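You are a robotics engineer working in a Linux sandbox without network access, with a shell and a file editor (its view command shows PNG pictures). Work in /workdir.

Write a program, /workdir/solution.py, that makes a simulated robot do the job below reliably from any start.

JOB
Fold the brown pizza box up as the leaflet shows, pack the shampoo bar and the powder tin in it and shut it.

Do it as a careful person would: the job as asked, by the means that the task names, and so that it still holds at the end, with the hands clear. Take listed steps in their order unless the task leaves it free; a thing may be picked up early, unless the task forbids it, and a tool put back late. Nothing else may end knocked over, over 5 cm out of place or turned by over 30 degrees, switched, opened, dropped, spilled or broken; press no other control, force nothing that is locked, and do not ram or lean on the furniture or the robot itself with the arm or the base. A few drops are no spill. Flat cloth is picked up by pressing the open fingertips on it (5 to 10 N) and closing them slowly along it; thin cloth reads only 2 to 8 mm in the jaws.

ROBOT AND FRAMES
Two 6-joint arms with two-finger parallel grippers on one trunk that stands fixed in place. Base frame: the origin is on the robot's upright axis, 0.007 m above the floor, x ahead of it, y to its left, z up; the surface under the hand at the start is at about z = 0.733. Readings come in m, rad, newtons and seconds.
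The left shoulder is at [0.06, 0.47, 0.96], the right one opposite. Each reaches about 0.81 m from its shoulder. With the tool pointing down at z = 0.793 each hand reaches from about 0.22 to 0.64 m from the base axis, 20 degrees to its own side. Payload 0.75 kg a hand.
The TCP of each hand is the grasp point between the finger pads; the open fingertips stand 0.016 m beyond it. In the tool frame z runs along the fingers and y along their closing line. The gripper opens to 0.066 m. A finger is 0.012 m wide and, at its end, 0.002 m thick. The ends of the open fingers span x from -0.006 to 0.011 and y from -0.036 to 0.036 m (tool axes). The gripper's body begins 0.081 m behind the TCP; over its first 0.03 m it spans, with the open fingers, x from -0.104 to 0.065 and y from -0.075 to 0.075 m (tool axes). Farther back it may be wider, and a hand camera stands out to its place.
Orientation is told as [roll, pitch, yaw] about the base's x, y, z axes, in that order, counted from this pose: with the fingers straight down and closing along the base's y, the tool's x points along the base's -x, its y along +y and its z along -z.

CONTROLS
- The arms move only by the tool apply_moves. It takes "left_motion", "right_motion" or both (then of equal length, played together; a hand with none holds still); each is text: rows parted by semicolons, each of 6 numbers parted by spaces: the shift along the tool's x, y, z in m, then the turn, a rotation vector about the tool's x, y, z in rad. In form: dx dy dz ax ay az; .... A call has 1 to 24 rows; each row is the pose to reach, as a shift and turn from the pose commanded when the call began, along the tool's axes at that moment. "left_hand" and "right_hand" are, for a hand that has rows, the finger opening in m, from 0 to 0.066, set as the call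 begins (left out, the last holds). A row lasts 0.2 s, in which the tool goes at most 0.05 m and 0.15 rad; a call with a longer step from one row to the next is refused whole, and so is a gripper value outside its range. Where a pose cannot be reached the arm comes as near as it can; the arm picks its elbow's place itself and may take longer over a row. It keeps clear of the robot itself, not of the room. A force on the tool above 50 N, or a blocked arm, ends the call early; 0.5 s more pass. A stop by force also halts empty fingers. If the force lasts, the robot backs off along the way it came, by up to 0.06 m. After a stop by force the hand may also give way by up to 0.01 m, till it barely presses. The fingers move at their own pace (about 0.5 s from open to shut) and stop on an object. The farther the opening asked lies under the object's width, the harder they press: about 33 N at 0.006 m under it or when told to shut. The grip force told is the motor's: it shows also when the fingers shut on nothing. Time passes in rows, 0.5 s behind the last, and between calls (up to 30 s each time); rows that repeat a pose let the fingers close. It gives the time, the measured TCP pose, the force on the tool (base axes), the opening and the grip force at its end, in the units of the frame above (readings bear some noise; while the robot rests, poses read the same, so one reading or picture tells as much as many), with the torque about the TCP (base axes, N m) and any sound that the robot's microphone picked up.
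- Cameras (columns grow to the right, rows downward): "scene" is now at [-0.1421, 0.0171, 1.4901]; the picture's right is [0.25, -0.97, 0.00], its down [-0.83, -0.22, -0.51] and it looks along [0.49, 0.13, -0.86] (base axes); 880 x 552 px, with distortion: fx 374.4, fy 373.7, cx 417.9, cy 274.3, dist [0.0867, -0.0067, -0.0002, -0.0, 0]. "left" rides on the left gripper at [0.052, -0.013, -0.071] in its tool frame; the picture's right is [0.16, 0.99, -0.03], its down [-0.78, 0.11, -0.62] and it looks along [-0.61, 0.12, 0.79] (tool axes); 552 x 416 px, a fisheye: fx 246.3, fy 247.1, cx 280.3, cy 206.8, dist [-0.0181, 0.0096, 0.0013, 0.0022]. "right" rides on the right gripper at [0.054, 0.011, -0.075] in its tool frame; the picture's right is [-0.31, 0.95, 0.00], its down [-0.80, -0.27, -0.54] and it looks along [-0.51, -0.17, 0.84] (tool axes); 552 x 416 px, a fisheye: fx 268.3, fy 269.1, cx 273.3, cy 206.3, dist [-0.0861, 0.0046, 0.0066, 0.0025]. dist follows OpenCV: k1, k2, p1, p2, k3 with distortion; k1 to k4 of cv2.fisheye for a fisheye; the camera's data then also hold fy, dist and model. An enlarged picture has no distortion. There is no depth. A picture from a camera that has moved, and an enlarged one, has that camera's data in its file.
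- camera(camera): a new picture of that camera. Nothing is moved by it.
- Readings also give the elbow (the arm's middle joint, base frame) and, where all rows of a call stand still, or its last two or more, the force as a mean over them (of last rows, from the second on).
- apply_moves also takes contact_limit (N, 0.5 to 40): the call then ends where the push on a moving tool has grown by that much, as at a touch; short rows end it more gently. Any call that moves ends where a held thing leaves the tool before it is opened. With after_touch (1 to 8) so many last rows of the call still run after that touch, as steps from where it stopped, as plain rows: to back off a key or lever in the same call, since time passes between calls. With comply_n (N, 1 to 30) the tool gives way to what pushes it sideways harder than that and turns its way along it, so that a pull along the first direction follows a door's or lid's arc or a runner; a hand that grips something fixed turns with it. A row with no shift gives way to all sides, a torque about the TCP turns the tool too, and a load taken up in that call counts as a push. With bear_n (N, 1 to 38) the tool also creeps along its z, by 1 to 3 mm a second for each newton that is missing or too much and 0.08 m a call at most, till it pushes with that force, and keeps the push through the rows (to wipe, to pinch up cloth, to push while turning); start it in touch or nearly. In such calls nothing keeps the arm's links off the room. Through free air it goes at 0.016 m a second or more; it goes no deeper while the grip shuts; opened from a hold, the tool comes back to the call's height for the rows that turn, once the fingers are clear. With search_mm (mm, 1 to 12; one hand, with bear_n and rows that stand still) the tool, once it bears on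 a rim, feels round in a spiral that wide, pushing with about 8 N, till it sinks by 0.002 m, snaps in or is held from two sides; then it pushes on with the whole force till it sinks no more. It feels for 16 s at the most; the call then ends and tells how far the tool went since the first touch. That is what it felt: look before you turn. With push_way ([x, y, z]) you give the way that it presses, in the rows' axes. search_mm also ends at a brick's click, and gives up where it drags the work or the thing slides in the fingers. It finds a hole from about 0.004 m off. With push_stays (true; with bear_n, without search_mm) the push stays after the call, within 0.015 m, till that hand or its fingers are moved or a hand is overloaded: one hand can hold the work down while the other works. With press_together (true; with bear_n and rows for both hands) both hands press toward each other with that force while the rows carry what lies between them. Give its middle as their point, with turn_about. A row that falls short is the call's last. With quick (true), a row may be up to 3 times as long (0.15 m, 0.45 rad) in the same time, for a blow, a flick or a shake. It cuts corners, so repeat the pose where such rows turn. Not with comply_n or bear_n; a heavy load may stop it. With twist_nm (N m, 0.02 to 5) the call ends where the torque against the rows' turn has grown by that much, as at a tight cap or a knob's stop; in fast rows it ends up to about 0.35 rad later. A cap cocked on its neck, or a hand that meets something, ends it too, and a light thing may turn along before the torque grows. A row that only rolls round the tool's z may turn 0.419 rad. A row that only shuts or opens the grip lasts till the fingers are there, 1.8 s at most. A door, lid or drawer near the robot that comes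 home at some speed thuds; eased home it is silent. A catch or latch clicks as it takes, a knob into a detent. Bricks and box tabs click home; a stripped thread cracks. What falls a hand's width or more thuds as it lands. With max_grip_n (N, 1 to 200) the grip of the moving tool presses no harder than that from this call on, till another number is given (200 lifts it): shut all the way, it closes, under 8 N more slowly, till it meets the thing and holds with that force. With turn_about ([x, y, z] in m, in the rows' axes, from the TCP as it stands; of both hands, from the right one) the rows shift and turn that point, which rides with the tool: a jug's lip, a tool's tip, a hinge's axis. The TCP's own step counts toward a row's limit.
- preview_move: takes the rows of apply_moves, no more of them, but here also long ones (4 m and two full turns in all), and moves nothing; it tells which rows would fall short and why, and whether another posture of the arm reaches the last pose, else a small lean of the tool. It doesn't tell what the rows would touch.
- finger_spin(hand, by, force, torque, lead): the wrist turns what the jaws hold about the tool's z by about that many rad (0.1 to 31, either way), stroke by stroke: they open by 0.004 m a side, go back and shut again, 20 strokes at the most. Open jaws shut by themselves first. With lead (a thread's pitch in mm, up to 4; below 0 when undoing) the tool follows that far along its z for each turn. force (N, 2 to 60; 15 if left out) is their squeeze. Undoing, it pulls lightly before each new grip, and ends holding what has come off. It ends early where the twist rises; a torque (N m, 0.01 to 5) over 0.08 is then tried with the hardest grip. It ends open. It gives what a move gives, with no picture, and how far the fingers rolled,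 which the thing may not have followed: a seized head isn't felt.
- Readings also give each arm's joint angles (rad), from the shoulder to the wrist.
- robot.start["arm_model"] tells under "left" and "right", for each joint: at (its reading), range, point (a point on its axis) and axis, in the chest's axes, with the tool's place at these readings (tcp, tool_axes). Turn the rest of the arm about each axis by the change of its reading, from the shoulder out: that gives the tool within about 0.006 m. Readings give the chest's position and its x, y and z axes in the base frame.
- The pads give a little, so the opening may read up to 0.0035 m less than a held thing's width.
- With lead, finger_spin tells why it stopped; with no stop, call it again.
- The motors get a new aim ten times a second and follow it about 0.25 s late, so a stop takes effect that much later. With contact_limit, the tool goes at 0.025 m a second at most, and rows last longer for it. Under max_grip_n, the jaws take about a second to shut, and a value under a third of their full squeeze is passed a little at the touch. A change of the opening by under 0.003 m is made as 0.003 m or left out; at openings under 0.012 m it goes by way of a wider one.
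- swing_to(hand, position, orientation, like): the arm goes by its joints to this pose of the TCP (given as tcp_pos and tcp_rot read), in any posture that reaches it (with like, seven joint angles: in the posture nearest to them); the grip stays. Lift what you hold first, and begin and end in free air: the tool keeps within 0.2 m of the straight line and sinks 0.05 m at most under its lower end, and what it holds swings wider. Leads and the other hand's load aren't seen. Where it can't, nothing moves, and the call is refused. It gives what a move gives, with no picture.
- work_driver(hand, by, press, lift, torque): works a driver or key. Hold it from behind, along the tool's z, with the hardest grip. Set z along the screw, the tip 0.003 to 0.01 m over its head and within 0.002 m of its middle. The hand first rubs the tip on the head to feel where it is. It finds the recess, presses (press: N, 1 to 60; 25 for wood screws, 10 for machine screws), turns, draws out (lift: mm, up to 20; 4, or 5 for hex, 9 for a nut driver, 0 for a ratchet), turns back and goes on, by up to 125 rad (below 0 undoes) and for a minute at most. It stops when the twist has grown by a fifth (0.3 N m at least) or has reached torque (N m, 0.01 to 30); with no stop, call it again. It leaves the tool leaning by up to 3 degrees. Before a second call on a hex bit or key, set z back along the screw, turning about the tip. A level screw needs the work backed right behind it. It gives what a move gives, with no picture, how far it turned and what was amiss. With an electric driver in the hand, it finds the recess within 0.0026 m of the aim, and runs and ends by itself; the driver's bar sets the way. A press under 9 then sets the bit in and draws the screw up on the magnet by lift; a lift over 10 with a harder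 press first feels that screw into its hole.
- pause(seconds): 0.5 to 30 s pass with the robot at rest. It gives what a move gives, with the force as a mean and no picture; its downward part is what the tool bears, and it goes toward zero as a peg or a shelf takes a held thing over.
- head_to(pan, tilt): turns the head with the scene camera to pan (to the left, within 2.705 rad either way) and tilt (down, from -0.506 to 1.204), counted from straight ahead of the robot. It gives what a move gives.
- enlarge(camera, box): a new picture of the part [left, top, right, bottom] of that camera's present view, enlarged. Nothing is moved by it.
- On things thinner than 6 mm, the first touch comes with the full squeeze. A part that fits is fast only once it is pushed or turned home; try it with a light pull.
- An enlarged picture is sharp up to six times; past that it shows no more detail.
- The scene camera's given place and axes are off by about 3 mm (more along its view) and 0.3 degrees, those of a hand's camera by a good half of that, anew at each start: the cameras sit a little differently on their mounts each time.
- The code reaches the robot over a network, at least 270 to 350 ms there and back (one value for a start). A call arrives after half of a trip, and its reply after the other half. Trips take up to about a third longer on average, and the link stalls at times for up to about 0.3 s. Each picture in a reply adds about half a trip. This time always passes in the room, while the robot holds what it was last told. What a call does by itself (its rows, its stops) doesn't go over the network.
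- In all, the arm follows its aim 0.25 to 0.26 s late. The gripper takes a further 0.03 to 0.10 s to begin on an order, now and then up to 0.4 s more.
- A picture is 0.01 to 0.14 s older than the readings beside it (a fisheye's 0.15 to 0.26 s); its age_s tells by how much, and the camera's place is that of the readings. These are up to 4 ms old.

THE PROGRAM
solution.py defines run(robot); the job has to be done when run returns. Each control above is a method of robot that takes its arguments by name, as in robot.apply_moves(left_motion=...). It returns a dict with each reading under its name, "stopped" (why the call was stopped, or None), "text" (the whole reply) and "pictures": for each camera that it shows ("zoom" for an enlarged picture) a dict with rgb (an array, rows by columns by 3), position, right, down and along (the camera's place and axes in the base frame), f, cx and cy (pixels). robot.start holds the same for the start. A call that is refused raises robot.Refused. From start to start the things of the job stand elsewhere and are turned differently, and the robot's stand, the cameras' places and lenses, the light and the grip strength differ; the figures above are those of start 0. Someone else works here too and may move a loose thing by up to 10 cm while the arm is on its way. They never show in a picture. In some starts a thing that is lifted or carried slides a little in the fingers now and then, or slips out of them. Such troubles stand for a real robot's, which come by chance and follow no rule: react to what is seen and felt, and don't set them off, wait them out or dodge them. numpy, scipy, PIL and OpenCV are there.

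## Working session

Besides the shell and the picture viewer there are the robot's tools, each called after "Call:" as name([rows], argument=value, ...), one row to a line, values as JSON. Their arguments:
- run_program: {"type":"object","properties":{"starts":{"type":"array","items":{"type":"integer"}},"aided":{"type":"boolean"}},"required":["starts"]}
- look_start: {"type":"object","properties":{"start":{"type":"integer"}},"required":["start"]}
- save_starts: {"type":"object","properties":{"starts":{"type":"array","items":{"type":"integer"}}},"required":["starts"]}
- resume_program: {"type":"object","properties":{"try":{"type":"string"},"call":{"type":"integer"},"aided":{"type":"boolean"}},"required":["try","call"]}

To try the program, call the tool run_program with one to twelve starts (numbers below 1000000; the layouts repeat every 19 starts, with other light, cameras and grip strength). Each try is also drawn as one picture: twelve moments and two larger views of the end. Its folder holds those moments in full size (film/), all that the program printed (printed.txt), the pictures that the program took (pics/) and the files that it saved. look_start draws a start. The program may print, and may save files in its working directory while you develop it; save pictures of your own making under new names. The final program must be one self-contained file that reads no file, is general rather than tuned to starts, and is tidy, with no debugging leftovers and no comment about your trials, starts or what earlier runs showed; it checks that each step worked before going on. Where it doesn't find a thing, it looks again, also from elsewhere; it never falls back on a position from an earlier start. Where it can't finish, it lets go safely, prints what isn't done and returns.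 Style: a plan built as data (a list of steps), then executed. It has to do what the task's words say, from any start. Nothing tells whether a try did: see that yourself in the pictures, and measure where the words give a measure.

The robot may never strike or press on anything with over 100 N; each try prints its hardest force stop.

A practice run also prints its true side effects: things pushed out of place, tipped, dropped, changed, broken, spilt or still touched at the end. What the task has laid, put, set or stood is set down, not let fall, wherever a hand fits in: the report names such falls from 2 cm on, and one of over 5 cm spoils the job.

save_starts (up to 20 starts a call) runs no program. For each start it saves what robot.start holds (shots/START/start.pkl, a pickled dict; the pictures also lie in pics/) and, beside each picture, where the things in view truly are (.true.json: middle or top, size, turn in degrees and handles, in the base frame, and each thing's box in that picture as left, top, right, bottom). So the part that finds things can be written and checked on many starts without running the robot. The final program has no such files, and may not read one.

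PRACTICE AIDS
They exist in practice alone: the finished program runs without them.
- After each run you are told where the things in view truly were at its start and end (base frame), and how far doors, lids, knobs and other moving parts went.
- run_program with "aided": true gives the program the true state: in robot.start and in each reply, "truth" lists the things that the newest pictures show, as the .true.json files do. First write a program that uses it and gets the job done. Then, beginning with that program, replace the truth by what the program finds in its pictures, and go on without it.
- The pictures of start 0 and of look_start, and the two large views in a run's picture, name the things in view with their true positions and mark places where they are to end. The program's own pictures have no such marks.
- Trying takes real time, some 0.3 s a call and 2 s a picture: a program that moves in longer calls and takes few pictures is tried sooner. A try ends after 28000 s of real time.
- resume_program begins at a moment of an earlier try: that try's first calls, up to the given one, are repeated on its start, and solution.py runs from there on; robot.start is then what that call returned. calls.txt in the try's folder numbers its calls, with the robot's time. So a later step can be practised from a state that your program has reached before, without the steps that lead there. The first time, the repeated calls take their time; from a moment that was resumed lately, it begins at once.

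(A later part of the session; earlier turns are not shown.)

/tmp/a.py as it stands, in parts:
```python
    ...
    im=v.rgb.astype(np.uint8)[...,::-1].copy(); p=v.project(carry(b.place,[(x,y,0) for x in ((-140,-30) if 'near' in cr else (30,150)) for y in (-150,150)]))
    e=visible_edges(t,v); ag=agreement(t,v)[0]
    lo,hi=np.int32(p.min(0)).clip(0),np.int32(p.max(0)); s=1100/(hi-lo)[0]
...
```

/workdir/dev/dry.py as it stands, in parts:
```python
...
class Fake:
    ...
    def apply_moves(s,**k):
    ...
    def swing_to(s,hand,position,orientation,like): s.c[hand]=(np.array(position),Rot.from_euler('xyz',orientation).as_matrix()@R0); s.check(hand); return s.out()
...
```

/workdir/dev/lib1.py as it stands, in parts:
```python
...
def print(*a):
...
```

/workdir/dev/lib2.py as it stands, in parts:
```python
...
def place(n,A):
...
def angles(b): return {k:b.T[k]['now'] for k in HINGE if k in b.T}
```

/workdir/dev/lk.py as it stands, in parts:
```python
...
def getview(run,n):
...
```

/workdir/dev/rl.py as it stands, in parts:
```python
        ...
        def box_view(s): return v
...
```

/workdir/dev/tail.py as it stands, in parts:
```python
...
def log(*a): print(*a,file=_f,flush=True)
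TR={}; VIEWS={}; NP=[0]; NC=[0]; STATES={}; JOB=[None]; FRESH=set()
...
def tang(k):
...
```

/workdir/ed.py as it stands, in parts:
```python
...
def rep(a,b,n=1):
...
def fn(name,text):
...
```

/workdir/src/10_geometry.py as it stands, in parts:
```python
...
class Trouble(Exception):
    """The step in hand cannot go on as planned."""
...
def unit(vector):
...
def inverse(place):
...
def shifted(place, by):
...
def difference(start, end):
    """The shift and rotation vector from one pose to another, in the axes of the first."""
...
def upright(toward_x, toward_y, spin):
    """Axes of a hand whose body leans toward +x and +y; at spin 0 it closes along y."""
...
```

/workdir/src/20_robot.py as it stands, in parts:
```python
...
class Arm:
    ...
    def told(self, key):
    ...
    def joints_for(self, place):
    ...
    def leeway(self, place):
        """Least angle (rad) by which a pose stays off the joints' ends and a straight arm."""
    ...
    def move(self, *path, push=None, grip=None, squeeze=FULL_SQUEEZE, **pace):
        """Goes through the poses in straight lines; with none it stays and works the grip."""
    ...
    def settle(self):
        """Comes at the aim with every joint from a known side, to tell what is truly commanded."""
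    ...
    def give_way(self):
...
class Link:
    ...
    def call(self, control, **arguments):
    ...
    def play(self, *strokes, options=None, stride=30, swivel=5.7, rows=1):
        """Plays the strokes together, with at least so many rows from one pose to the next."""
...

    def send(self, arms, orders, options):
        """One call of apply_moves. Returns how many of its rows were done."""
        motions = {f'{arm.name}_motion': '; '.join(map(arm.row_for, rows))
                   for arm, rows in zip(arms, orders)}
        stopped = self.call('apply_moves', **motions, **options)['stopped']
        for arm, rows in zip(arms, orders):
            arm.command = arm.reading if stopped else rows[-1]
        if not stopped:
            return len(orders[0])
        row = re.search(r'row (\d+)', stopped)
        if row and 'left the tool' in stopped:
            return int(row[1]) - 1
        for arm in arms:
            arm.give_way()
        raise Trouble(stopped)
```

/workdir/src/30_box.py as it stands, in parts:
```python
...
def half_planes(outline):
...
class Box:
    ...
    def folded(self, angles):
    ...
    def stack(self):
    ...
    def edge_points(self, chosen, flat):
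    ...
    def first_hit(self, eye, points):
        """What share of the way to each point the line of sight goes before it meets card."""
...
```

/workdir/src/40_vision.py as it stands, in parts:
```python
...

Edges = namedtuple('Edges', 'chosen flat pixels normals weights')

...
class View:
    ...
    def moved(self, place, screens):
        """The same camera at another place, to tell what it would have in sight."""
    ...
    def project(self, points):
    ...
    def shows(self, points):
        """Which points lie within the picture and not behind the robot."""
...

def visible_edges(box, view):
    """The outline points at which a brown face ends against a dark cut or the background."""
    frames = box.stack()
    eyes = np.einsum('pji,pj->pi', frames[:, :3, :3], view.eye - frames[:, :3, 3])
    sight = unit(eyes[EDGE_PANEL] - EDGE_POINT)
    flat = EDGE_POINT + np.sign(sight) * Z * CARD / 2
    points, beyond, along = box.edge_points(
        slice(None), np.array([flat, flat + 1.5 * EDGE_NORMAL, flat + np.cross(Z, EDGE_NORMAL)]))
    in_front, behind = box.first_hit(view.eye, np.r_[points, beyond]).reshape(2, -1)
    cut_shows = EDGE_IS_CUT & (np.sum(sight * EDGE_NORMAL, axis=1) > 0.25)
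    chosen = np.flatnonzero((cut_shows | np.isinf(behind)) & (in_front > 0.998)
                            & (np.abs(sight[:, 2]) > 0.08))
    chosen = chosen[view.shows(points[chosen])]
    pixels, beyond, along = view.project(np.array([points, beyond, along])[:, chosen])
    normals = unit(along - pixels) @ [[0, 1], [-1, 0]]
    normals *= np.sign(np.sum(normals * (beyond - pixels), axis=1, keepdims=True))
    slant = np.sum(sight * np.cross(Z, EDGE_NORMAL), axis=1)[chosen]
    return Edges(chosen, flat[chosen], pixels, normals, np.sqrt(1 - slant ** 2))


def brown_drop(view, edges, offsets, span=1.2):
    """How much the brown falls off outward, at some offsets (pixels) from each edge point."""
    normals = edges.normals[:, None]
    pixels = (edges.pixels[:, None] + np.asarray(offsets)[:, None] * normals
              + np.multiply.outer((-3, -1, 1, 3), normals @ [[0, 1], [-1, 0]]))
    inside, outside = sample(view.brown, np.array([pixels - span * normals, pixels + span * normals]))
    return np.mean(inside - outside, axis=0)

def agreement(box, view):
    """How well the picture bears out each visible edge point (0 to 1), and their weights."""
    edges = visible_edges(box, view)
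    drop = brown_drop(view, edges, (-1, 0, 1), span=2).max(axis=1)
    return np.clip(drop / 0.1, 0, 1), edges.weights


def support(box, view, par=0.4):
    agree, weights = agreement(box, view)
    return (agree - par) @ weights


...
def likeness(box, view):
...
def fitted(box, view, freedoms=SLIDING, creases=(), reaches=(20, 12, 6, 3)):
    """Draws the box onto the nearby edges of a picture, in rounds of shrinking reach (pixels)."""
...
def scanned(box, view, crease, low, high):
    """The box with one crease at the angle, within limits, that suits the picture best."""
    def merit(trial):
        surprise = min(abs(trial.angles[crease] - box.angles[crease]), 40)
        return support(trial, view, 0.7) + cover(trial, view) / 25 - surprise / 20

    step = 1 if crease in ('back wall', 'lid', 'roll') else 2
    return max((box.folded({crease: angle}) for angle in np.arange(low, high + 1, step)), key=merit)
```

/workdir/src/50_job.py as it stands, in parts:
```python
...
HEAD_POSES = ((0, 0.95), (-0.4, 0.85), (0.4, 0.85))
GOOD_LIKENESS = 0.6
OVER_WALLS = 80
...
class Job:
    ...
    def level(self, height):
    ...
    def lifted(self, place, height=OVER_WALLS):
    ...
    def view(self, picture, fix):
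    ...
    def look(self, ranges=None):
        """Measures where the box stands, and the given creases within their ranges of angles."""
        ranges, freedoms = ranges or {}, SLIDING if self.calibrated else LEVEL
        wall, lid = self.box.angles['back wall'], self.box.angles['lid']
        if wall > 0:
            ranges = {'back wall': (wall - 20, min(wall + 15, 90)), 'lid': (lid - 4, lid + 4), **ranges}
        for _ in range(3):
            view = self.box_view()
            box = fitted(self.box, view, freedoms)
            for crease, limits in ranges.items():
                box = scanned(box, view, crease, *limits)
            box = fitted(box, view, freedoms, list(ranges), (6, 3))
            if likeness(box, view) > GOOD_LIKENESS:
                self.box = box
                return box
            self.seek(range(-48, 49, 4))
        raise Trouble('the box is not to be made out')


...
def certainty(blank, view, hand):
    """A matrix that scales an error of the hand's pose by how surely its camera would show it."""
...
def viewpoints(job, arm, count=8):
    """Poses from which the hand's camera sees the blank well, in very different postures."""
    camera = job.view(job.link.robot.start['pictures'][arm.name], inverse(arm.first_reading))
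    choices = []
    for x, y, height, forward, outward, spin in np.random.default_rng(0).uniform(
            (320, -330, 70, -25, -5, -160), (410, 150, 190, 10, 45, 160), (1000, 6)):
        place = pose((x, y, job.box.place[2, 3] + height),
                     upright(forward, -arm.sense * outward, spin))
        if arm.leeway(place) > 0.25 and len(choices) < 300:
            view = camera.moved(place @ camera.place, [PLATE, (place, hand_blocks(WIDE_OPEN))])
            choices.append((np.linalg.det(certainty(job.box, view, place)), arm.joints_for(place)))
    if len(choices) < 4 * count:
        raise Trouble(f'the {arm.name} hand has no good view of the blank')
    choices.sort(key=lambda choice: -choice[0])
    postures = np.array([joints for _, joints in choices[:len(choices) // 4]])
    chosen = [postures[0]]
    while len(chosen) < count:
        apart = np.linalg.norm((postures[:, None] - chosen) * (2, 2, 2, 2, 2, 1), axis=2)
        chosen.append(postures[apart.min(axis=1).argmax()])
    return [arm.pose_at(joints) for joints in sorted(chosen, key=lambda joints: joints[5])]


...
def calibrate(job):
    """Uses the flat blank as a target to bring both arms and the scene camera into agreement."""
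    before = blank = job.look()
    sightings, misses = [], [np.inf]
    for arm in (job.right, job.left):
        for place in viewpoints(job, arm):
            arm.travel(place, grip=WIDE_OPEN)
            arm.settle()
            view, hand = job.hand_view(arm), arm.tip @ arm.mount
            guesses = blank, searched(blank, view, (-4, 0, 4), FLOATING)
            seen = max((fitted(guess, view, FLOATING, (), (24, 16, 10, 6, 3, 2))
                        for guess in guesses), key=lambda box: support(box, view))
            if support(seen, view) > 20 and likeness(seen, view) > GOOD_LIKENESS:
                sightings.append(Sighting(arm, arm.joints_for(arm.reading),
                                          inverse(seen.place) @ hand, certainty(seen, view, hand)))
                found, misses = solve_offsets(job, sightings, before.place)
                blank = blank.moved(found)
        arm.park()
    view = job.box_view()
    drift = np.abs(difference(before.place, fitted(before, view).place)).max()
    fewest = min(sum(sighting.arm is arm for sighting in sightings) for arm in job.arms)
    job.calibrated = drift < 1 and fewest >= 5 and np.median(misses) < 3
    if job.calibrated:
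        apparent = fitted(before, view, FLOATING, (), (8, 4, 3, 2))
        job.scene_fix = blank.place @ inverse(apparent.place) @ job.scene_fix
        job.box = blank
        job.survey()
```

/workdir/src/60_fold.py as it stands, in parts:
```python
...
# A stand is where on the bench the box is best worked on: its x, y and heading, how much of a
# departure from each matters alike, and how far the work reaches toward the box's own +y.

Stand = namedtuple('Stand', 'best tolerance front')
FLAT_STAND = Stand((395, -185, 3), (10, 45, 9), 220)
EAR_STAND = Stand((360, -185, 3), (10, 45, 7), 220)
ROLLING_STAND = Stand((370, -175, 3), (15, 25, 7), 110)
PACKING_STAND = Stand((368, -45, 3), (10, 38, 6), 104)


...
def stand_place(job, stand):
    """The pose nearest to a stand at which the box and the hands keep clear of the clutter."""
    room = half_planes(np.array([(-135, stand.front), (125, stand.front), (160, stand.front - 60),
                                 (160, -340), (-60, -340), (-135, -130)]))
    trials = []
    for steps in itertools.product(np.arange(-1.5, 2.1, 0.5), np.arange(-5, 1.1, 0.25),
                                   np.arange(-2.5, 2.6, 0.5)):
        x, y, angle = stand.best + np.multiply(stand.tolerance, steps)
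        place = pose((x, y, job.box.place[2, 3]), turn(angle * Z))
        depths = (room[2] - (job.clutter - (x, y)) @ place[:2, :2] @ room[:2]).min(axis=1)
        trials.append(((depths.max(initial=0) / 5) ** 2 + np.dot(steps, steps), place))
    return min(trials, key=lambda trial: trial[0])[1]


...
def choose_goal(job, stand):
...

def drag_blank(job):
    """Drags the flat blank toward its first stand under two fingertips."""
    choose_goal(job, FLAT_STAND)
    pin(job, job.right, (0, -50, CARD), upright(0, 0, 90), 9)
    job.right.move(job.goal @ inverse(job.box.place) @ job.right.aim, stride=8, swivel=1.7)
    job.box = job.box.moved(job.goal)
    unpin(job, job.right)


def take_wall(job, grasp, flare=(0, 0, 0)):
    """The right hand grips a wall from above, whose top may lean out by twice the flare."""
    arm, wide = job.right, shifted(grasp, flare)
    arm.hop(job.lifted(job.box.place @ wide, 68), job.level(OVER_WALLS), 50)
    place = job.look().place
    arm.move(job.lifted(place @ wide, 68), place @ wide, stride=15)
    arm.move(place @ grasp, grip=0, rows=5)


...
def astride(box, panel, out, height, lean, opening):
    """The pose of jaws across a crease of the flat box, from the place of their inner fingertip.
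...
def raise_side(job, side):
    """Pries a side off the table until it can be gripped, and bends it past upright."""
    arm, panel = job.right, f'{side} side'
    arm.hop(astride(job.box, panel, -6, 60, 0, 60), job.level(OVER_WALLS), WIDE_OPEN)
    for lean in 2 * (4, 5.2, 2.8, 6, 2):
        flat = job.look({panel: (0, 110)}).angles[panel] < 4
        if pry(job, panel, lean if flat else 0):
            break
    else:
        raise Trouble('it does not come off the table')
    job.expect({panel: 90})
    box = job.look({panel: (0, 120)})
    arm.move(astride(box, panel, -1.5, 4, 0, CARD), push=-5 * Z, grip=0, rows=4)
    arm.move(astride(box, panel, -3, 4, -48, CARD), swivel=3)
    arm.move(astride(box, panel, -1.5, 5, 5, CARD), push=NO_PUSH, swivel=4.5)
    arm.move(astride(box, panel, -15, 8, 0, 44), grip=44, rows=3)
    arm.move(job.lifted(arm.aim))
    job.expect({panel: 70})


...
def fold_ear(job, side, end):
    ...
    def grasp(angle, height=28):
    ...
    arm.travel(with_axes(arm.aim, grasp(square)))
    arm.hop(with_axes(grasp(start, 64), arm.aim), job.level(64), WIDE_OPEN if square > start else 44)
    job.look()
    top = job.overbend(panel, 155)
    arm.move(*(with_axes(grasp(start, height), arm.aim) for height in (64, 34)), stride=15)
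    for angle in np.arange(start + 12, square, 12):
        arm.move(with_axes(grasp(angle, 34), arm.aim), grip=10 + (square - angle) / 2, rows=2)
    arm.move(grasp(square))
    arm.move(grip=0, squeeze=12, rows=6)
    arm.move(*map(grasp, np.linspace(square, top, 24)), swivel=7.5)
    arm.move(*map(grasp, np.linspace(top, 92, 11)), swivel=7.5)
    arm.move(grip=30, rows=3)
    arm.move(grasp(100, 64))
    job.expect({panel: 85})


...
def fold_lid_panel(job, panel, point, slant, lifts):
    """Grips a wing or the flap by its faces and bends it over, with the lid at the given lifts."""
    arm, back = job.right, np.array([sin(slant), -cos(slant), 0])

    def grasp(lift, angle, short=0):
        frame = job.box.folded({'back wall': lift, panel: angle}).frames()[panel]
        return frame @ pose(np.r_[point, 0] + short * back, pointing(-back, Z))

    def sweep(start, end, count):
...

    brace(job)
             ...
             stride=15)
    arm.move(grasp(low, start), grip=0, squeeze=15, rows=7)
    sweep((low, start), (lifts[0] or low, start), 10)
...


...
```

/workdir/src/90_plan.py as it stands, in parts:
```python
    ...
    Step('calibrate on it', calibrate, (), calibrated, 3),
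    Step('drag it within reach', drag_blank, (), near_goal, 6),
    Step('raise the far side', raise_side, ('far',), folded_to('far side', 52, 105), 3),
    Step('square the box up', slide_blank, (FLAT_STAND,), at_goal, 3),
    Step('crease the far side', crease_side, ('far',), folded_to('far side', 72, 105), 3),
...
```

View /workdir/v/a.jpg

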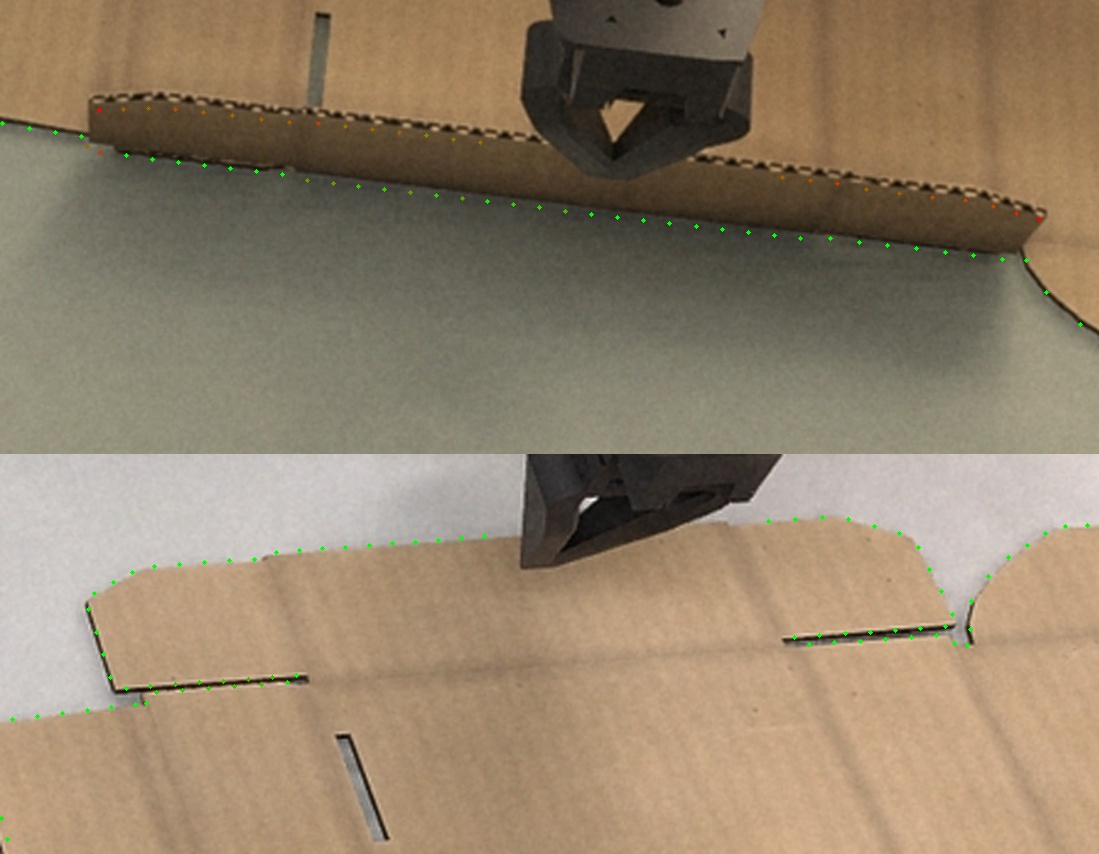

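```bash
cd /workdir && cat ed.py && python - <<'E'
from ed import *
fn('visible_edges','''def visible_edges(box, view):
    """The outline points at which a brown face ends against a dark cut or the background.

    Where a face hangs over and so lies in shade, it is the card behind it that ends at its cut.
    """
    frames = box.stack()
    eyes = np.einsum('pji,pj->pi', frames[:, :3, :3], view.eye - frames[:, :3, 3])
    sight = unit(eyes[EDGE_PANEL] - EDGE_POINT)
    flat = EDGE_POINT + np.sign(sight) * Z * CARD / 2
    points = box.edge_points(slice(None), np.array([flat, flat + 1.5 * EDGE_NORMAL]))
    in_front, behind = box.first_hit(view.eye, np.vstack(points)).reshape(2, -1)
    cut_shows = EDGE_IS_CUT & (np.sum(sight * EDGE_NORMAL, axis=1) > 0.25)
    shaded = cut_shows & np.isfinite(behind) & (np.sign(sight[:, 2]) * frames[EDGE_PANEL, 2, 2] < 0.1)
    flat[shaded, 2] *= -1
    chosen = np.flatnonzero((cut_shows | np.isinf(behind)) & (in_front > 0.998)
                            & (np.abs(sight[:, 2]) > 0.08))
    chosen = chosen[view.shows(points[0, chosen])]
    flat, outward = flat[chosen], EDGE_NORMAL[chosen]
    pixels, beyond, along = view.project(
        box.edge_points(chosen, np.array([flat, flat + outward, flat + np.cross(Z, outward)])))
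    normals = unit(along - pixels) @ [[0, 1], [-1, 0]]
    normals *= np.sign(np.sum(normals * (beyond - pixels), axis=1, keepdims=True))
    normals[shaded[chosen]] *= -1
    slant = np.sum(sight[chosen] * np.cross(Z, outward), axis=1)
    return Edges(chosen, flat, pixels, normals, np.sqrt(1 - slant ** 2))
''')
E
time python dev/rl.py 5 runs/054_start0 runs/054_start3 runs/054_start8 runs/054_start16 runs/05[0-3]_start2 runs/04[6-9]_start2 | cut -c1-900 | tail -30; python /tmp/a.py | sed 's/np.float64//g'
```

```text
import glob
def rep(a,b,n=1):
    hits=[f for f in sorted(glob.glob('/workdir/src/*.py')) if a in open(f).read()]
    c=sum(open(f).read().count(a) for f in hits)
    if c!=n: print('!! FOUND',c,'times:',a[:70]); return
    for f in hits:
        s=open(f).read().replace(a,b); open(f,'w').write(s)
def fn(name,text):
    import re
    for f in sorted(glob.glob('/workdir/src/*.py')):
        s=open(f).read(); m=re.search(r'^( *)(def|class) '+name+r'\b.*\n((\1 +.*)?\n)*',s,re.M)
        if m:
            body=m[0].rstrip('\n'); end=m.start()+len(body)
            open(f,'w').write(s[:m.start()]+text.strip('\n')+s[end:] if text else s[:m.start()]+s[m.end():]); return
    print('!! no',name)
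154 looks; 054_3 37 far side 65/0 ~0.82; 050_2 14  ~0.80; 050_2 30 far back ear 86/81 ~0.91; 050_2 43  ~0.73; 050_2 45  ~0.73; 051_2 4 roll 0/6 ~0.92; 052_2 14 back wall 34/18 ~0.82; 052_2 26  ~0.78; 052_2 38  ~0.77; 052_2 39 back wall 42/49 lid 36/28 ~0.77; 053_2 3  ~0.79; 048_2 40 far side 82/87 ~0.98; 048_2 52  ~0.77; 048_2 55  ~0.78; 048_2 59  ~0.77
054_start0 [(0, (-5.8), (-437.4)), (20, (0.2), (-313.5)), (40, (4.9), (-129.9)), (50, (4.2), (-36.5)), (58, (36.3), (0.0)), (65, (15.2), (0.5)), (70, (14.9), (1.1)), (76, (34.1), (1.2)), (82, (19.9), (1.6)), (90, (24.3), (1.6))]
054_start3 [(0, (27.2), (44.0)), (20, (5.0), (-13.1)), (40, (3.0), (-32.6)), (50, (2.7), (-26.1)), (58, (4.2), (-15.8)), (65, (11.6), (-0.5)), (70, (10.0), (12.1)), (76, (-1.4), (-3.2)), (82, (-3.2), (-27.4)), (90, (-9.0), (-75.6))]
real	0m39.077s
user	1m14.326s
sys	0m1.506s
```

```bash
cd /workdir && python - <<'E'
from ed import *
rep('''    shaded = cut_shows & np.isfinite(behind) & (np.sign(sight[:, 2]) * frames[EDGE_PANEL, 2, 2] < 0.1)
''','''    floor = (view.eye[2] - box.place[2, 3] - CARD) / (view.eye[2] - points[1, :, 2])
    shaded = cut_shows & np.isclose(behind, floor) & (sight[:, 2] * frames[EDGE_PANEL, 2, 2] < 0.05)
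''')
rep("Where a face hangs over and so lies in shade, it is the card behind it that ends at its cut.","A steep face lies in shade: against lying card, it is that card which ends at its cut.")
rep('''            view = self.box_view()
            box = fitted(self.box, view, freedoms)
            for crease, limits in ranges.items():
                box = scanned(box, view, crease, *limits)
            box = fitted(box, view, freedoms, list(ranges), (6, 3))
''','''            view = self.box_view()
            box = fitted(self.box, view, freedoms)
            for _ in range(2):
                for crease, limits in ranges.items():
                    box = scanned(box, view, crease, *limits)
                box = fitted(box, view, freedoms, list(ranges), (6, 3))
                if likeness(box, view) > FINE_LIKENESS:
                    break
''')
rep("GOOD_LIKENESS = 0.6","GOOD_LIKENESS, FINE_LIKENESS = 0.6, 0.87")
E
time python dev/rl.py 5 runs/054_start0 runs/054_start3 runs/054_start8 runs/054_start16 runs/05[0-3]_start2 runs/04[6-9]_start2 | cut -c1-900 | tail -30
```

```text
154 looks; 050_2 14  ~0.80; 050_2 30 far back ear 86/81 ~0.91; 050_2 43  ~0.73; 050_2 45  ~0.74; 051_2 4 roll 0/6 ~0.92; 052_2 3 lost; 052_2 8  ~0.79; 052_2 14 back wall 34/18 ~0.83; 052_2 38  ~0.79; 052_2 39 back wall 43/49 lid 35/28 ~0.79; 053_2 4  ~0.76; 048_2 40 far side 82/87 ~0.98; 048_2 52  ~0.77; 048_2 55  ~0.78; 048_2 59  ~0.77
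real	0m44.540s
user	1m25.842s
sys	0m1.288s
```

```bash
cd /workdir && grep -h "pic3 \|pic14 \|pic39 " runs/052_start2/log.txt; grep -h "pic43 \|pic45 " runs/050_start2/log.txt; cat > /tmp/a.py <<'E'
exec(open('/workdir/dev/lk.py').read().split("if __name__")[0])
for run,n in (('052_start2',3),('052_start2',14)):
    v,V=getview(run,n); b=Box(*V[2]); print({k:round(a) for k,a in b.angles.items() if k in V[4]},V[4])
    b=fitted(b,v); print(difference(V[3][0],b.place).round(1))
    for _ in range(2):
        for c,l in V[4].items():
            b=scanned(b,v,c,*l); print(c,round(b.angles[c]),round(likeness(b,v),2),end='; ')
        b=fitted(b,v,SLIDING,list(V[4]),(6,3)); print({k:round(a) for k,a in b.angles.items() if k in V[4]},likeness(b,v))
E
python /tmp/a.py | sed 's/np.float64//g'; python dev/lk.py 052_start2 2 620 3t 14t
```

```text
L424 pic3 err[-1.5  0.5 -0.1] bw 31/32 lid 5/5 like 0.90 cpu0.8
L488 pic14 err[-1.8  0.7  0.5] bw 35/18 lid 6/6 flap 58/60 like 0.85 cpu0.9
L555 pic39 err[-1.5  3.1  0.6] bw 43/49 lid 35/28 like 0.86 cpu0.9
L392 pic43 err[-2.1  1.2 -0.2] roll -1/0 like 0.72 cpu0.3
L404 pic45 err[-1.9  1.3  0.1] roll 0/2 like 0.72 cpu0.3
{'back wall': 40, 'lid': -5} {'back wall': (0, 70), 'lid': (-9, -1)}
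[-0.1 -0.2  0.   0.   0.  -0.5]
back wall 40 0.78; lid -5 0.78; {'back wall': 31, 'lid': 6} 0.8312710536112393
back wall 31 0.83; lid -1 0.59; {'back wall': 30, 'lid': 1} 0.5984719957606256
{'back wall': 37, 'lid': 5, 'flap': 59} {'back wall': ((16.57543070812286), (51.57543070812286)), 'lid': ((0.6337533346414093), (8.633753334641408)), 'flap': (0, 115)}
[-0.1 -2.   0.   0.   0.  -0.2]
back wall 37 0.76; lid 5 0.76; flap 62 0.76; {'back wall': 34, 'lid': 6, 'flap': 58} 0.8217205318441444
back wall 35 0.82; lid 7 0.79; flap 60 0.79; {'back wall': 34, 'lid': 6, 'flap': 58} 0.8265517751979476
```

View /workdir/v/a.jpg

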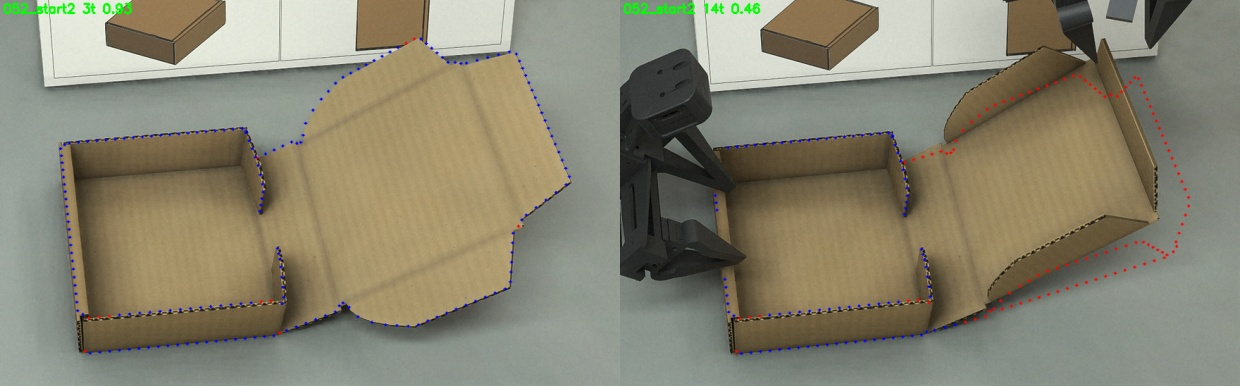

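```bash
cd /workdir && python - <<'E'
from ed import *
fn('visible_edges','''def visible_edges(box, view):
    """The outline points at which a brown face ends against a dark cut or the background.

    Where a cut shows against lying card, `cuts` tells how many pixels wide it is.
    """
    frames = box.stack()
    eyes = np.einsum('pji,pj->pi', frames[:, :3, :3], view.eye - frames[:, :3, 3])
    sight = unit(eyes[EDGE_PANEL] - EDGE_POINT)
    flat = EDGE_POINT + np.sign(sight) * Z * CARD / 2
    points = box.edge_points(slice(None), np.array([
        flat, flat + 1.5 * EDGE_NORMAL, flat + np.cross(Z, EDGE_NORMAL), flat * (1, 1, -1)]))
    in_front, behind = box.first_hit(view.eye, np.vstack(points[:2])).reshape(2, -1)
    cut_shows = EDGE_IS_CUT & (np.sum(sight * EDGE_NORMAL, axis=1) > 0.25)
    lying = (view.eye[2] - box.place[2, 3] - CARD) / (view.eye[2] - points[1, :, 2])
    chosen = np.flatnonzero((cut_shows | np.isinf(behind)) & (in_front > 0.998)
                            & (np.abs(sight[:, 2]) > 0.08))
    chosen = chosen[view.shows(points[0, chosen])]
    pixels, beyond, along, across = view.project(points[:, chosen])
    normals = unit(along - pixels) @ [[0, 1], [-1, 0]]
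    normals *= np.sign(np.sum(normals * (beyond - pixels), axis=1, keepdims=True))
    slant = np.sum(sight * np.cross(Z, EDGE_NORMAL), axis=1)[chosen]
    cuts = np.sum((across - pixels) * normals, axis=1) * (cut_shows & np.isclose(behind, lying))[chosen]
    return Edges(chosen, flat[chosen], pixels, normals, np.sqrt(1 - slant ** 2), cuts)
''')
rep("'chosen flat pixels normals weights'","'chosen flat pixels normals weights cuts'")
fn('agreement','''def agreement(box, view):
    """How well the picture bears out each visible edge point (0 to 1), and their weights.

    A face in shade hardly stands out from its cut, but the card beyond the cut does.
    """
    edges = visible_edges(box, view)
    beyond = edges._replace(pixels=edges.pixels + edges.cuts[:, None] * edges.normals,
                            normals=-edges.normals * (edges.cuts[:, None] > 0))
    drop = np.max([brown_drop(view, side, (-1, 0, 1), span=2) for side in (edges, beyond)], axis=(0, 2))
    return np.clip(drop / 0.1, 0, 1), edges.weights
''')
rep('''    step = 1 if crease in ('back wall', 'lid', 'roll') else 2
    return max((box.folded({crease: angle}) for angle in np.arange(low, high + 1, step)), key=merit)''','''    angles = np.arange(low, high + 1, 1 if crease in ('back wall', 'lid', 'roll') else 2)
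    return max(box, *(box.folded({crease: angle}) for angle in angles), key=merit)''')
E
time python dev/rl.py 5 runs/054_start0 runs/054_start3 runs/054_start8 runs/054_start16 runs/05[0-3]_start2 runs/04[6-9]_start2 | cut -c1-900 | tail -30
```

```text
154 looks; 050_2 14  ~0.80; 050_2 43  ~0.75; 050_2 45  ~0.75; 051_2 4 roll 1/6 ~0.92; 052_2 14 back wall 35/18 ~0.86; 052_2 39 back wall 43/49 lid 35/28 ~0.86; 053_2 4  ~0.77; 048_2 40 far side 82/87 ~0.98; 048_2 52  ~0.77; 048_2 55  ~0.78; 048_2 59  ~0.77
real	0m46.653s
user	1m30.029s
sys	0m0.856s
```

```bash
cd /workdir && cat > solution.py <<'E'
def run(robot):
    def show(r):
        print(r['stopped'], r['time_s'], r['right_tcp_pos'], r['right_tcp_rot'], [l for l in r['text'].split('\n') if 'row' in l])
    show(robot.start)
    xs=[-0.045*k for k in range(1,11)]
    show(robot.apply_moves(right_motion='; '.join(f'{x} 0 0 0 0 0' for x in xs+xs[::-1]+[0])))
    show(robot.apply_moves(right_motion='0.04 0 0 0 0 0; 0.08 0 0 0 0 0; 0.1 0 0 0 0 0;0.1 0 0 0 0 0'))
    r=robot.swing_to(hand='right',position=[0.3,-0.3,0.9],orientation=[0,0,0]); show(r); print(r['right_joint angles'])
    xs=[0.04*k for k in range(1,5)]; rows=[f'{x} 0 0 0 0 0' for x in xs]+[f'0.16 0 {z} 0 0 0' for z in (.02,.04,.05,.06,.07)]
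    show(robot.apply_moves(right_motion='; '.join(rows+rows[::-1]+['0 0 0 0 0 0'])))
    show(robot.apply_moves(right_motion='0 0 -0.04 0 0 0;0 0 -0.04 0 0 0'))
    try: r=robot.swing_to(hand='left',position=[0.3,0.5,1.03],orientation=[0,0,0],like=[-0.129, -0.387, 0.0, 2.035, -0.007, 1.497, -0.07]); print(r['left_joint angles'],r['time_s'])
    except robot.Refused as e: print(e)
E
```

```text
(no output)
```

Call:
resume_program(try="054_start18", call=56)

```text
start 18: the program ran to its end; ended at 158 s after 6 calls; force stops 0; side effects: none; picture: runs/056_start18/film.png
truly, at the start (base frame, m): brown pizza box middle [0.345, -0.057, 0.734], turned -154.0 degrees; shampoo bar middle [0.298, 0.353, 0.747], turned -17.0 degrees; brown pizza box inside top [0.346, -0.059, 0.736], turned -154.0 degrees; powder tin middle [0.415, 0.307, 0.747], turned 126.0 degrees; goods tray middle [0.35, 0.326, 0.739], turned -100.0 degrees; brown pizza box front wall middle [0.301, 0.034, 0.734], turned to -0.0 degrees (shut 90.0, open 0.0); brown pizza box wall top middle [0.289, 0.058, 0.734], turned to -0.0 degrees (shut 90.0, open 0.0); brown pizza box right front ear middle [0.206, -0.011, 0.734], turned to -0.0 degrees (shut 90.0, open 0.0); brown pizza box inner wall middle [0.278, 0.083, 0.734], turned to 0.0 degrees (shut 90.0, open 0.0); brown pizza box right side middle [0.25, -0.103, 0.734], turned to -0.0 degrees (shut 90.0, open 0.0); brown pizza box left front ear middle [0.395, 0.081, 0.734], turned to -0.0 degrees (shut 90.0, open 0.0); brown pizza box left side middle [0.44, -0.011, 0.734], turned to -0.0 degrees (shut 90.0, open 0.0); brown pizza box back wall middle [0.389, -0.148, 0.734], turned to -0.0 degrees (shut 90.0,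 open 0.0); brown pizza box right back ear middle [0.294, -0.193, 0.734], turned to 0.0 degrees (shut 90.0, open 0.0); laundry tub middle [0.483, 0.549, 0.774], turned -77.0 degrees; brown pizza box left back ear middle [0.484, -0.101, 0.734], turned to 0.0 degrees (shut 90.0, open 0.0)
truly, at the end (base frame, m): brown pizza box middle [0.345, -0.057, 0.734], turned -154.0 degrees; shampoo bar middle [0.298, 0.353, 0.747], turned -17.0 degrees; brown pizza box inside top [0.346, -0.059, 0.736], turned -154.0 degrees; powder tin middle [0.415, 0.307, 0.747], turned 126.0 degrees; brown pizza box right back ear middle [0.294, -0.193, 0.734], turned to 0.0 degrees (shut 90.0, open 0.0); brown pizza box right lid wing middle [0.346, -0.278, 0.734], turned to 0.0 degrees (shut 90.0, open 0.0); brown pizza box right side middle [0.25, -0.103, 0.734], turned to -0.0 degrees (shut 90.0, open 0.0); laundry tub middle [0.483, 0.549, 0.774], turned -77.0 degrees; brown pizza box back wall middle [0.389, -0.148, 0.734], turned to -0.0 degrees (shut 90.0, open 0.0); goods tray middle [0.35, 0.326, 0.739], turned -100.0 degrees; checked towel middle [0.5, 0.581, 0.764], its own corners [[0.415, 0.548, 0.737], [0.496, 0.474, 0.749], [0.605, 0.696, 0.824], [0.437, 0.527, 0.798]], 17% lying open; brown pizza box right front ear middle [0.206, -0.011, 0.734], turned to -0.0 degrees (shut 90.0, open 0.0); brown pizza box lid middle [0.431, -0.234, 0.734], turned to 0.0 degrees (shut 90.0, open 0.0); brown pizza box lid flap middle [0.471, -0.315, 0.734], turned to 0.0 degrees (shut 90.0, open 0.0); brown pizza box front wall middle [0.301, 0.034, 0.734], turned to -0.0 degrees (shut 90.0, open 0.0); brown pizza box wall top middle [0.289, 0.058, 0.734], turned to -0.0 degrees (shut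 90.0, open 0.0)
truly, parts that move: brown pizza box front wall turns from 90 (shut) to 0 (open) degrees: -0 at the start, -0 to -0 on the way, -0 at the end; brown pizza box wall top turns from 90 (shut) to 0 (open) degrees: -0 at the start, -0 to -0 on the way, -0 at the end; brown pizza box right front ear turns from 90 (shut) to 0 (open) degrees: -0 at the start, -0 to -0 on the way, -0 at the end; brown pizza box inner wall turns from 90 (shut) to 0 (open) degrees: 0 at the start, 0 to 0 on the way, 0 at the end; brown pizza box right side turns from 90 (shut) to 0 (open) degrees: -0 at the start, -0 to -0 on the way, -0 at the end; brown pizza box left front ear turns from 90 (shut) to 0 (open) degrees: -0 at the start, -0 to -0 on the way, -0 at the end; brown pizza box left side turns from 90 (shut) to 0 (open) degrees: -0 at the start, -0 to -0 on the way, -0 at the end; brown pizza box back wall turns from 90 (shut) to 0 (open) degrees: -0 at the start, -0 to -0 on the way, -0 at the end
None 143.3 [0.2979, -0.5026, 1.0374] [-0.007, 0.003, -0.061] ['left hand out of reach, approached as far as the arm can: row 6 (row 6: joint 4, 6 at its end (1 is at the shoulder); short by 0.004 m and 0.07 rad)']
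None 145.7 [0.5918, -0.5258, 1.0446] [-0.008, 0.0, -0.061] ['right hand out of reach, approached as far as the arm can: row 7 (row 7: the arm is stretched; short by 0.022 m and 0.0 rad)']
None 147.7 [0.4958, -0.5158, 1.0401] [-0.009, 0.008, -0.06] []
None 149.7 [0.2996, -0.3018, 0.8951] [-0.016, 0.017, 0.0] []
[0.613, -0.037, 0.0, 2.199, -0.002, 1.004, 0.613]
None 151.9 [0.1406, -0.301, 0.8535] [-0.005, 0.001, 0.0] ["right hand out of reach, approached as far as the arm can: row 7 (row 7: the arm would meet the robot's body; short by 0.005 m and 0.0 rad)"]
None 153.2 [0.1376, -0.307, 0.8886] [-0.024, 0.011, -0.002] []
[-0.12, -0.363, 0.0, 2.058, 0.002, 1.468, -0.117] 157.6
```

```bash
cd /workdir && sed -n '/^L118/,$p' runs/054_start16/log.txt | head -34 | sed "s, r\[[^]]*\],,g" | cut -c1-200; cat runs/054_start16/printed.txt | cut -c1-200
```

```text
L118 pic32 err[4.4 3.6 0.1] fs 35/37 like 0.98 cpu0.5
m119 raise_side:6/pry:11 r [104.4 -0.6 13.2] e[2.3 -0.6 1.2] w52.4 F[9 6 -2]
m120 raise_side:6/pry:12 r [104.3 -1.2 3.3] e[2.2 -1.2 0.3] w52.4 F[1 1 3]
m121 raise_side:6/pry:13 r [104.1 -1.4 3.1] e[2.1 -1.4 0.1] w52.0 F[3 1 11]
m122 raise_side:6/pry:14 r [86.6 -1.6 2.7] e[0.3 -1.6 -0.3] w3.7 F[7 4 3] fs=83 box[373 -168 751 -165]
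L123 pic33 err[ 4.1  3.7 -0.2] fs 85/87 like 0.97 cpu0.5
m124 raise_side:12 r [80.3 -1.3 2.9] e[-1.2 -1.3 -1.1] w2.0 F[-1 -2 1] fs=88
m125 raise_side:13 r [78.1 -0.2 4.4] e[-1.4 -0.2 -0.7] w2.0 F[-1 -2 1] fs=133 STOP stopped in row 16 (right hand): the force on the tool passed its limit at 50 N (the readin
m126 let_go:4 l [93.5 662.8 265.9] e[-1.4 -1.2 -6 ] w66.0 F[2 0 0]
m127 let_go:4 r [83.5 0.9 14.4] e[5.4 1.1 10 ] w27.2 F[2 2 0] fs=101 box[370 -168 752 -165]
m128 let_go:6 r [37.7 0.2 55.3] e[-0.2 0.8 3.4] w27.2 F[4 4 -5] fs=74 box[346 -176 751 -165]
m129 let_go:7/travel:17 r [35.6 -0.2 132.6] e[-2.3 0.4 2.6] w27.2 F[-1 -2 -4]
m130 let_go:8/park:3 r [-162.8 -303.4 267.9] e[-2.6 -0.5 -4 ] w27.2 F[-5 0 -3]
m131 raise_side:3/hop:4 r [101 2.2 58.8] e[-4.5 2.2 -1.2] w66.0 F[-5 -4 1]
m132 raise_side:3/hop:5 r [104.7 1.1 61.3] e[-0.8 1.1 1.3] w66.0 F[-7 -6 1]
L133 pic34 err[4.7 3.6 0.4] fs 72/74 like 0.97 cpu0.5
m134 raise_side:6/pry:11 r [92.6 0 15.5] e[2.1 0 3.5] w29.9 F[6 5 -2] box[313 -181 751 -166]
m135 raise_side:6/pry:12 r [88.8 -2 1 ] e[-1.7 -2 -2 ] w29.9 F[-3 -4 1] box[304 -184 751 -165]
m136 raise_side:6/pry:13 r [89.6 -1.7 0.1] e[-0.9 -1.7 -2.9] w29.9 F[-1 -2 12]
m137 raise_side:6/pry:14 r [81.9 -3.8 -0.3] e[1.7 -3.8 -3.3] w0.0 F[9 6 0]
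L140 pic37 err[ 5.   3.7 -0.1] fs 72/74 like 0.96 cpu1.6
m141 raise_side:12 r [81 -1.6 0.7] e[-0.5 -1.6 -3.3] w0.0 F[6 5 -4] box[269 -194 751 -163]
m142 raise_side:13 r [76.7 -1.3 0.7] e[-2.8 -1.3 -4.5] w0.0 F[3 2 4] fs=59 box[196 -209 751 -165]
m143 raise_side:14 r [82.5 -2 5.2] e[1 -2 0.3] w0.0 F[-5 -5 3] box[149 -323 53 11] HEARD thud, thud
m144 raise_side:15 r [89.9 -0.2 8.8] e[1.4 -0.2 0.8] w44.5 F[6 5 -3] box[150 -322 50 11]
m145 raise_side:16 r [89.8 -0.5 79.5] e[1.3 -0.5 -0.5] w44.5 F[0 -1 -4]
m152 let_go:4 l [-300.5 -261.9 265.9] e[-1.4 -1.2 -6 ] w66.0 F[2 -1 2]
m153 let_go:4 r [-371.6 -924.6 80.4] e[0.8 -0.6 0.4] w66.0 F[0 0 -5]
m154 let_go:6 r [-373.3 -925.7 143.4] e[-0.9 -1.8 -1.6] w66.0 F[0 0 -4]
m155 let_go:7/travel:17 r [-373.3 -925.7 143.4] e[-0.9 -1.8 -1.6] w66.0 F[-1 -1 -4]
m156 let_go:8/park:3 r [-551.3 -1229.2 271.5] e[-3.3 0.1 -0.4] w66.0 F[0 0 -4]
m157 raise_side:3/hop:4 r [-408.3 -672 54.9] e[0.1 -3.1 -5.1] w66.0 F[-5 -14 0]
m158 raise_side:3/hop:5 r [-406.9 -670.6 56.9] e[1.5 -1.7 -3.1] w66.0 F[-5 -13 2]
m165 let_go:4 l [-307.2 -261.4 265.9] e[-2.1 -1.1 -6 ] w66.0 F[-2 -1 -1]
Trying to raise the far side: stopped in row 16 (right hand): the force on the tool passed its limit at 50 N (the readings are from after the stop); the commanded pose is now the measured one.
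Trying to raise the far side: the box is not to be made out.
Trying to raise the far side: the box is not to be made out.
The right hand could not draw back: the work is out of reach of the right hand.
FAILED raise the far side
The right hand could not draw back: the work is out of reach of the right hand.
```

```bash
cd /workdir && python - <<'E'
from ed import *
fn('send','''    def send(self, arms, orders, options):
        """One call of apply_moves. Returns how many of its rows were done."""
        motions = {f'{arm.name}_motion': '; '.join(map(arm.row_for, rows))
                   for arm, rows in zip(arms, orders)}
        reply = self.call('apply_moves', **motions, **options)
        ending = reply['stopped'] or ''.join(re.findall(r'\\w+ hand out of reach.*', reply['text']))
        for arm, rows in zip(arms, orders):
            arm.command = arm.reading if ending else rows[-1]
        if not ending:
            return len(orders[0])
        row = re.search(r'row (\\d+)', ending)
        if row and 'left the tool' in ending:
            return int(row[1]) - 1
        if row and re.search(r'short by 0\\.00\\d* m and 0\\.0[0-2]? rad', ending):
            return int(row[1])
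        for arm in arms:
            arm.give_way()
        raise Trouble(ending)
''')
fn('move','''    def move(self, *path, push=None, grip=None, squeeze=FULL_SQUEEZE, options=None, **pace):
        """Goes through the poses in straight lines; with none it stays and works the grip."""
        if grip is not None:
            options = {f'{self.name}_hand': min(grip, WIDE_OPEN) / 1000, 'max_grip_n': squeeze}
        self.link.play(Stroke(self, path or [self.aim], push), options=options, **pace)

    def grip_card(self, *path, **manner):
        """Shuts the jaws on the faces of a panel."""
        self.move(*path, grip=0, **manner)
        if not 0.6 < self.opening < 16:
            raise Trouble('the card is not between the fingers')
''')
rep("        if arm.leeway(place) > 0.25 and len(choices) < 300:","""        joints = arm.joints_for(place)
        if arm.leeway(place) > 0.25 and joints[4] * np.cos(joints[3]) > 0.3 and len(choices) < 300:""")
rep("choices.append((np.linalg.det(certainty(job.box, view, place)), arm.joints_for(place)))","choices.append((np.linalg.det(certainty(job.box, view, place)), joints))")
rep('''# departure from each matters alike, and how far the work reaches toward the box's own +y.

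Stand = namedtuple('Stand', 'best tolerance front')
FLAT_STAND = Stand((395, -185, 3), (10, 45, 9), 220)
EAR_STAND = Stand((360, -185, 3), (10, 45, 7), 220)
ROLLING_STAND = Stand((370, -175, 3), (15, 25, 7), 110)
PACKING_STAND = Stand((368, -45, 3), (10, 38, 6), 104)
''','''# departure from each matters alike, and how far the work reaches along the box's own x and y.

Stand = namedtuple('Stand', 'best tolerance reach')
FAR_SIDE_STAND = Stand((390, -185, 3), (22, 45, 12), (160, 195))
NEAR_SIDE_STAND = Stand((390, -185, 3), (10, 45, 9), (138, 195))
EAR_STAND = Stand((362, -185, 3), (10, 40, 7), (150, 220))
ROLLING_STAND = Stand((372, -175, 3), (10, 25, 7), (135, 110))
PACKING_STAND = Stand((368, -45, 3), (10, 38, 6), (160, 104))
''')
rep('''    room = half_planes(np.array([(-135, stand.front), (125, stand.front), (160, stand.front - 60),
                                 (160, -340), (-60, -340), (-135, -130)]))
''','''    far, front = stand.reach
    room = half_planes(np.array([(-105, front), (far - 35, front), (far, front - 60),
                                 (far, -340), (-30, -340), (-105, -130)]))
''')
fn('drag_blank','''def drag_blank(job, stand):
    """Drags the blank toward a stand under two fingertips."""
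    arm = job.right
    choose_goal(job, stand)
    pin(job, arm, (0, -50, CARD), upright(0, 0, 90), 6)
    end = job.goal @ inverse(job.box.place) @ arm.aim
    arm.move(push=arm.push + 2.5 * unit(end[:3, 3] - arm.aim[:3, 3]))
    arm.move(end, stride=7, swivel=1.7, options={'bear_n': 8})
    job.box = job.box.moved(job.goal)
    arm.move(job.lifted(arm.aim), push=NO_PUSH, stride=10)
    arm.settle()
''')
rep("drag_blank, (), near_goal","drag_blank, (FAR_SIDE_STAND,), near_goal")
rep("slide_blank, (FLAT_STAND,)","slide_blank, (NEAR_SIDE_STAND,)")
rep("    arm.move(place @ grasp, grip=0, rows=5)","    arm.grip_card(place @ grasp, rows=5)")
rep("    arm.move(grip=0, squeeze=12, rows=6)\n    arm.move(*map(grasp","    arm.grip_card(squeeze=12, rows=6)\n    arm.move(*map(grasp")
rep("    arm.move(grasp(low, start), grip=0, squeeze=15, rows=7)","    arm.grip_card(grasp(low, start), squeeze=15, rows=7)")
rep("-3, 4, -48, CARD","-3, 4, -41, CARD")
E
cat > dev/x_pry.py <<'E'
def extra(job):
    arm,panel=job.right,'far side'
    arm.hop(astride(job.box, panel, -6, 60, 0, 60), job.level(OVER_WALLS), WIDE_OPEN)
    for lean,force,cmd,sq,rows in [(2,26,0,16,10),(2,26,0,11,10),(2,26,43,200,10),(2,34,43,200,10),(2,34,0,16,10),(1.2,34,43,200,10),(2,34,41,22,10),(2,34,43,200,4),(2,34,0,11,4)]:
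        box=job.look({panel:(0,30)}); wide=62; a0=tang(panel); b0=np.array(TR['box']['centre'])
        try:
            arm.move(astride(box, panel, -7, 12, lean, wide), grip=wide, rows=2)
            arm.move(astride(box, panel, -7, CARD, lean, wide), stride=3)
            arm.move(push=-force * Z, rows=3); f0=arm.told('contact_force')[2]
            arm.move(astride(box, panel, -6, CARD, lean, 53), grip=cmd, squeeze=sq, rows=3); w0=arm.opening; f1=arm.told('contact_force')[2]
            arm.move(*(astride(box, panel, 46.5-w0, CARD, l, w0) for l in np.linspace(lean,-11,rows)))
            o=f'X {lean} {force} {cmd} {sq} {rows}: a{a0:.0f} F{f0:.0f},{f1:.0f} w{w0:.1f} > F{arm.told("contact_force")[2]:.0f} w{arm.opening:.1f} a{tang(panel):.0f}'
            arm.move(rows=4)
            log(o+f' > w{arm.opening:.1f} a{tang(panel):.0f} moved {(np.array(TR["box"]["centre"])-b0)[:2]*1000}')
            arm.move(astride(box, panel, -6, CARD, 0, 60), push=NO_PUSH, grip=62, rows=5)
        except Trouble as t: log('X',lean,force,cmd,sq,t)
        arm.move(shifted(arm.aim,15*Z),grip=62,push=NO_PUSH,rows=3); arm.settle()
E
python mk.py "until=raise the far" extra=dev/x_pry.py
```

```text
(no output)
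```

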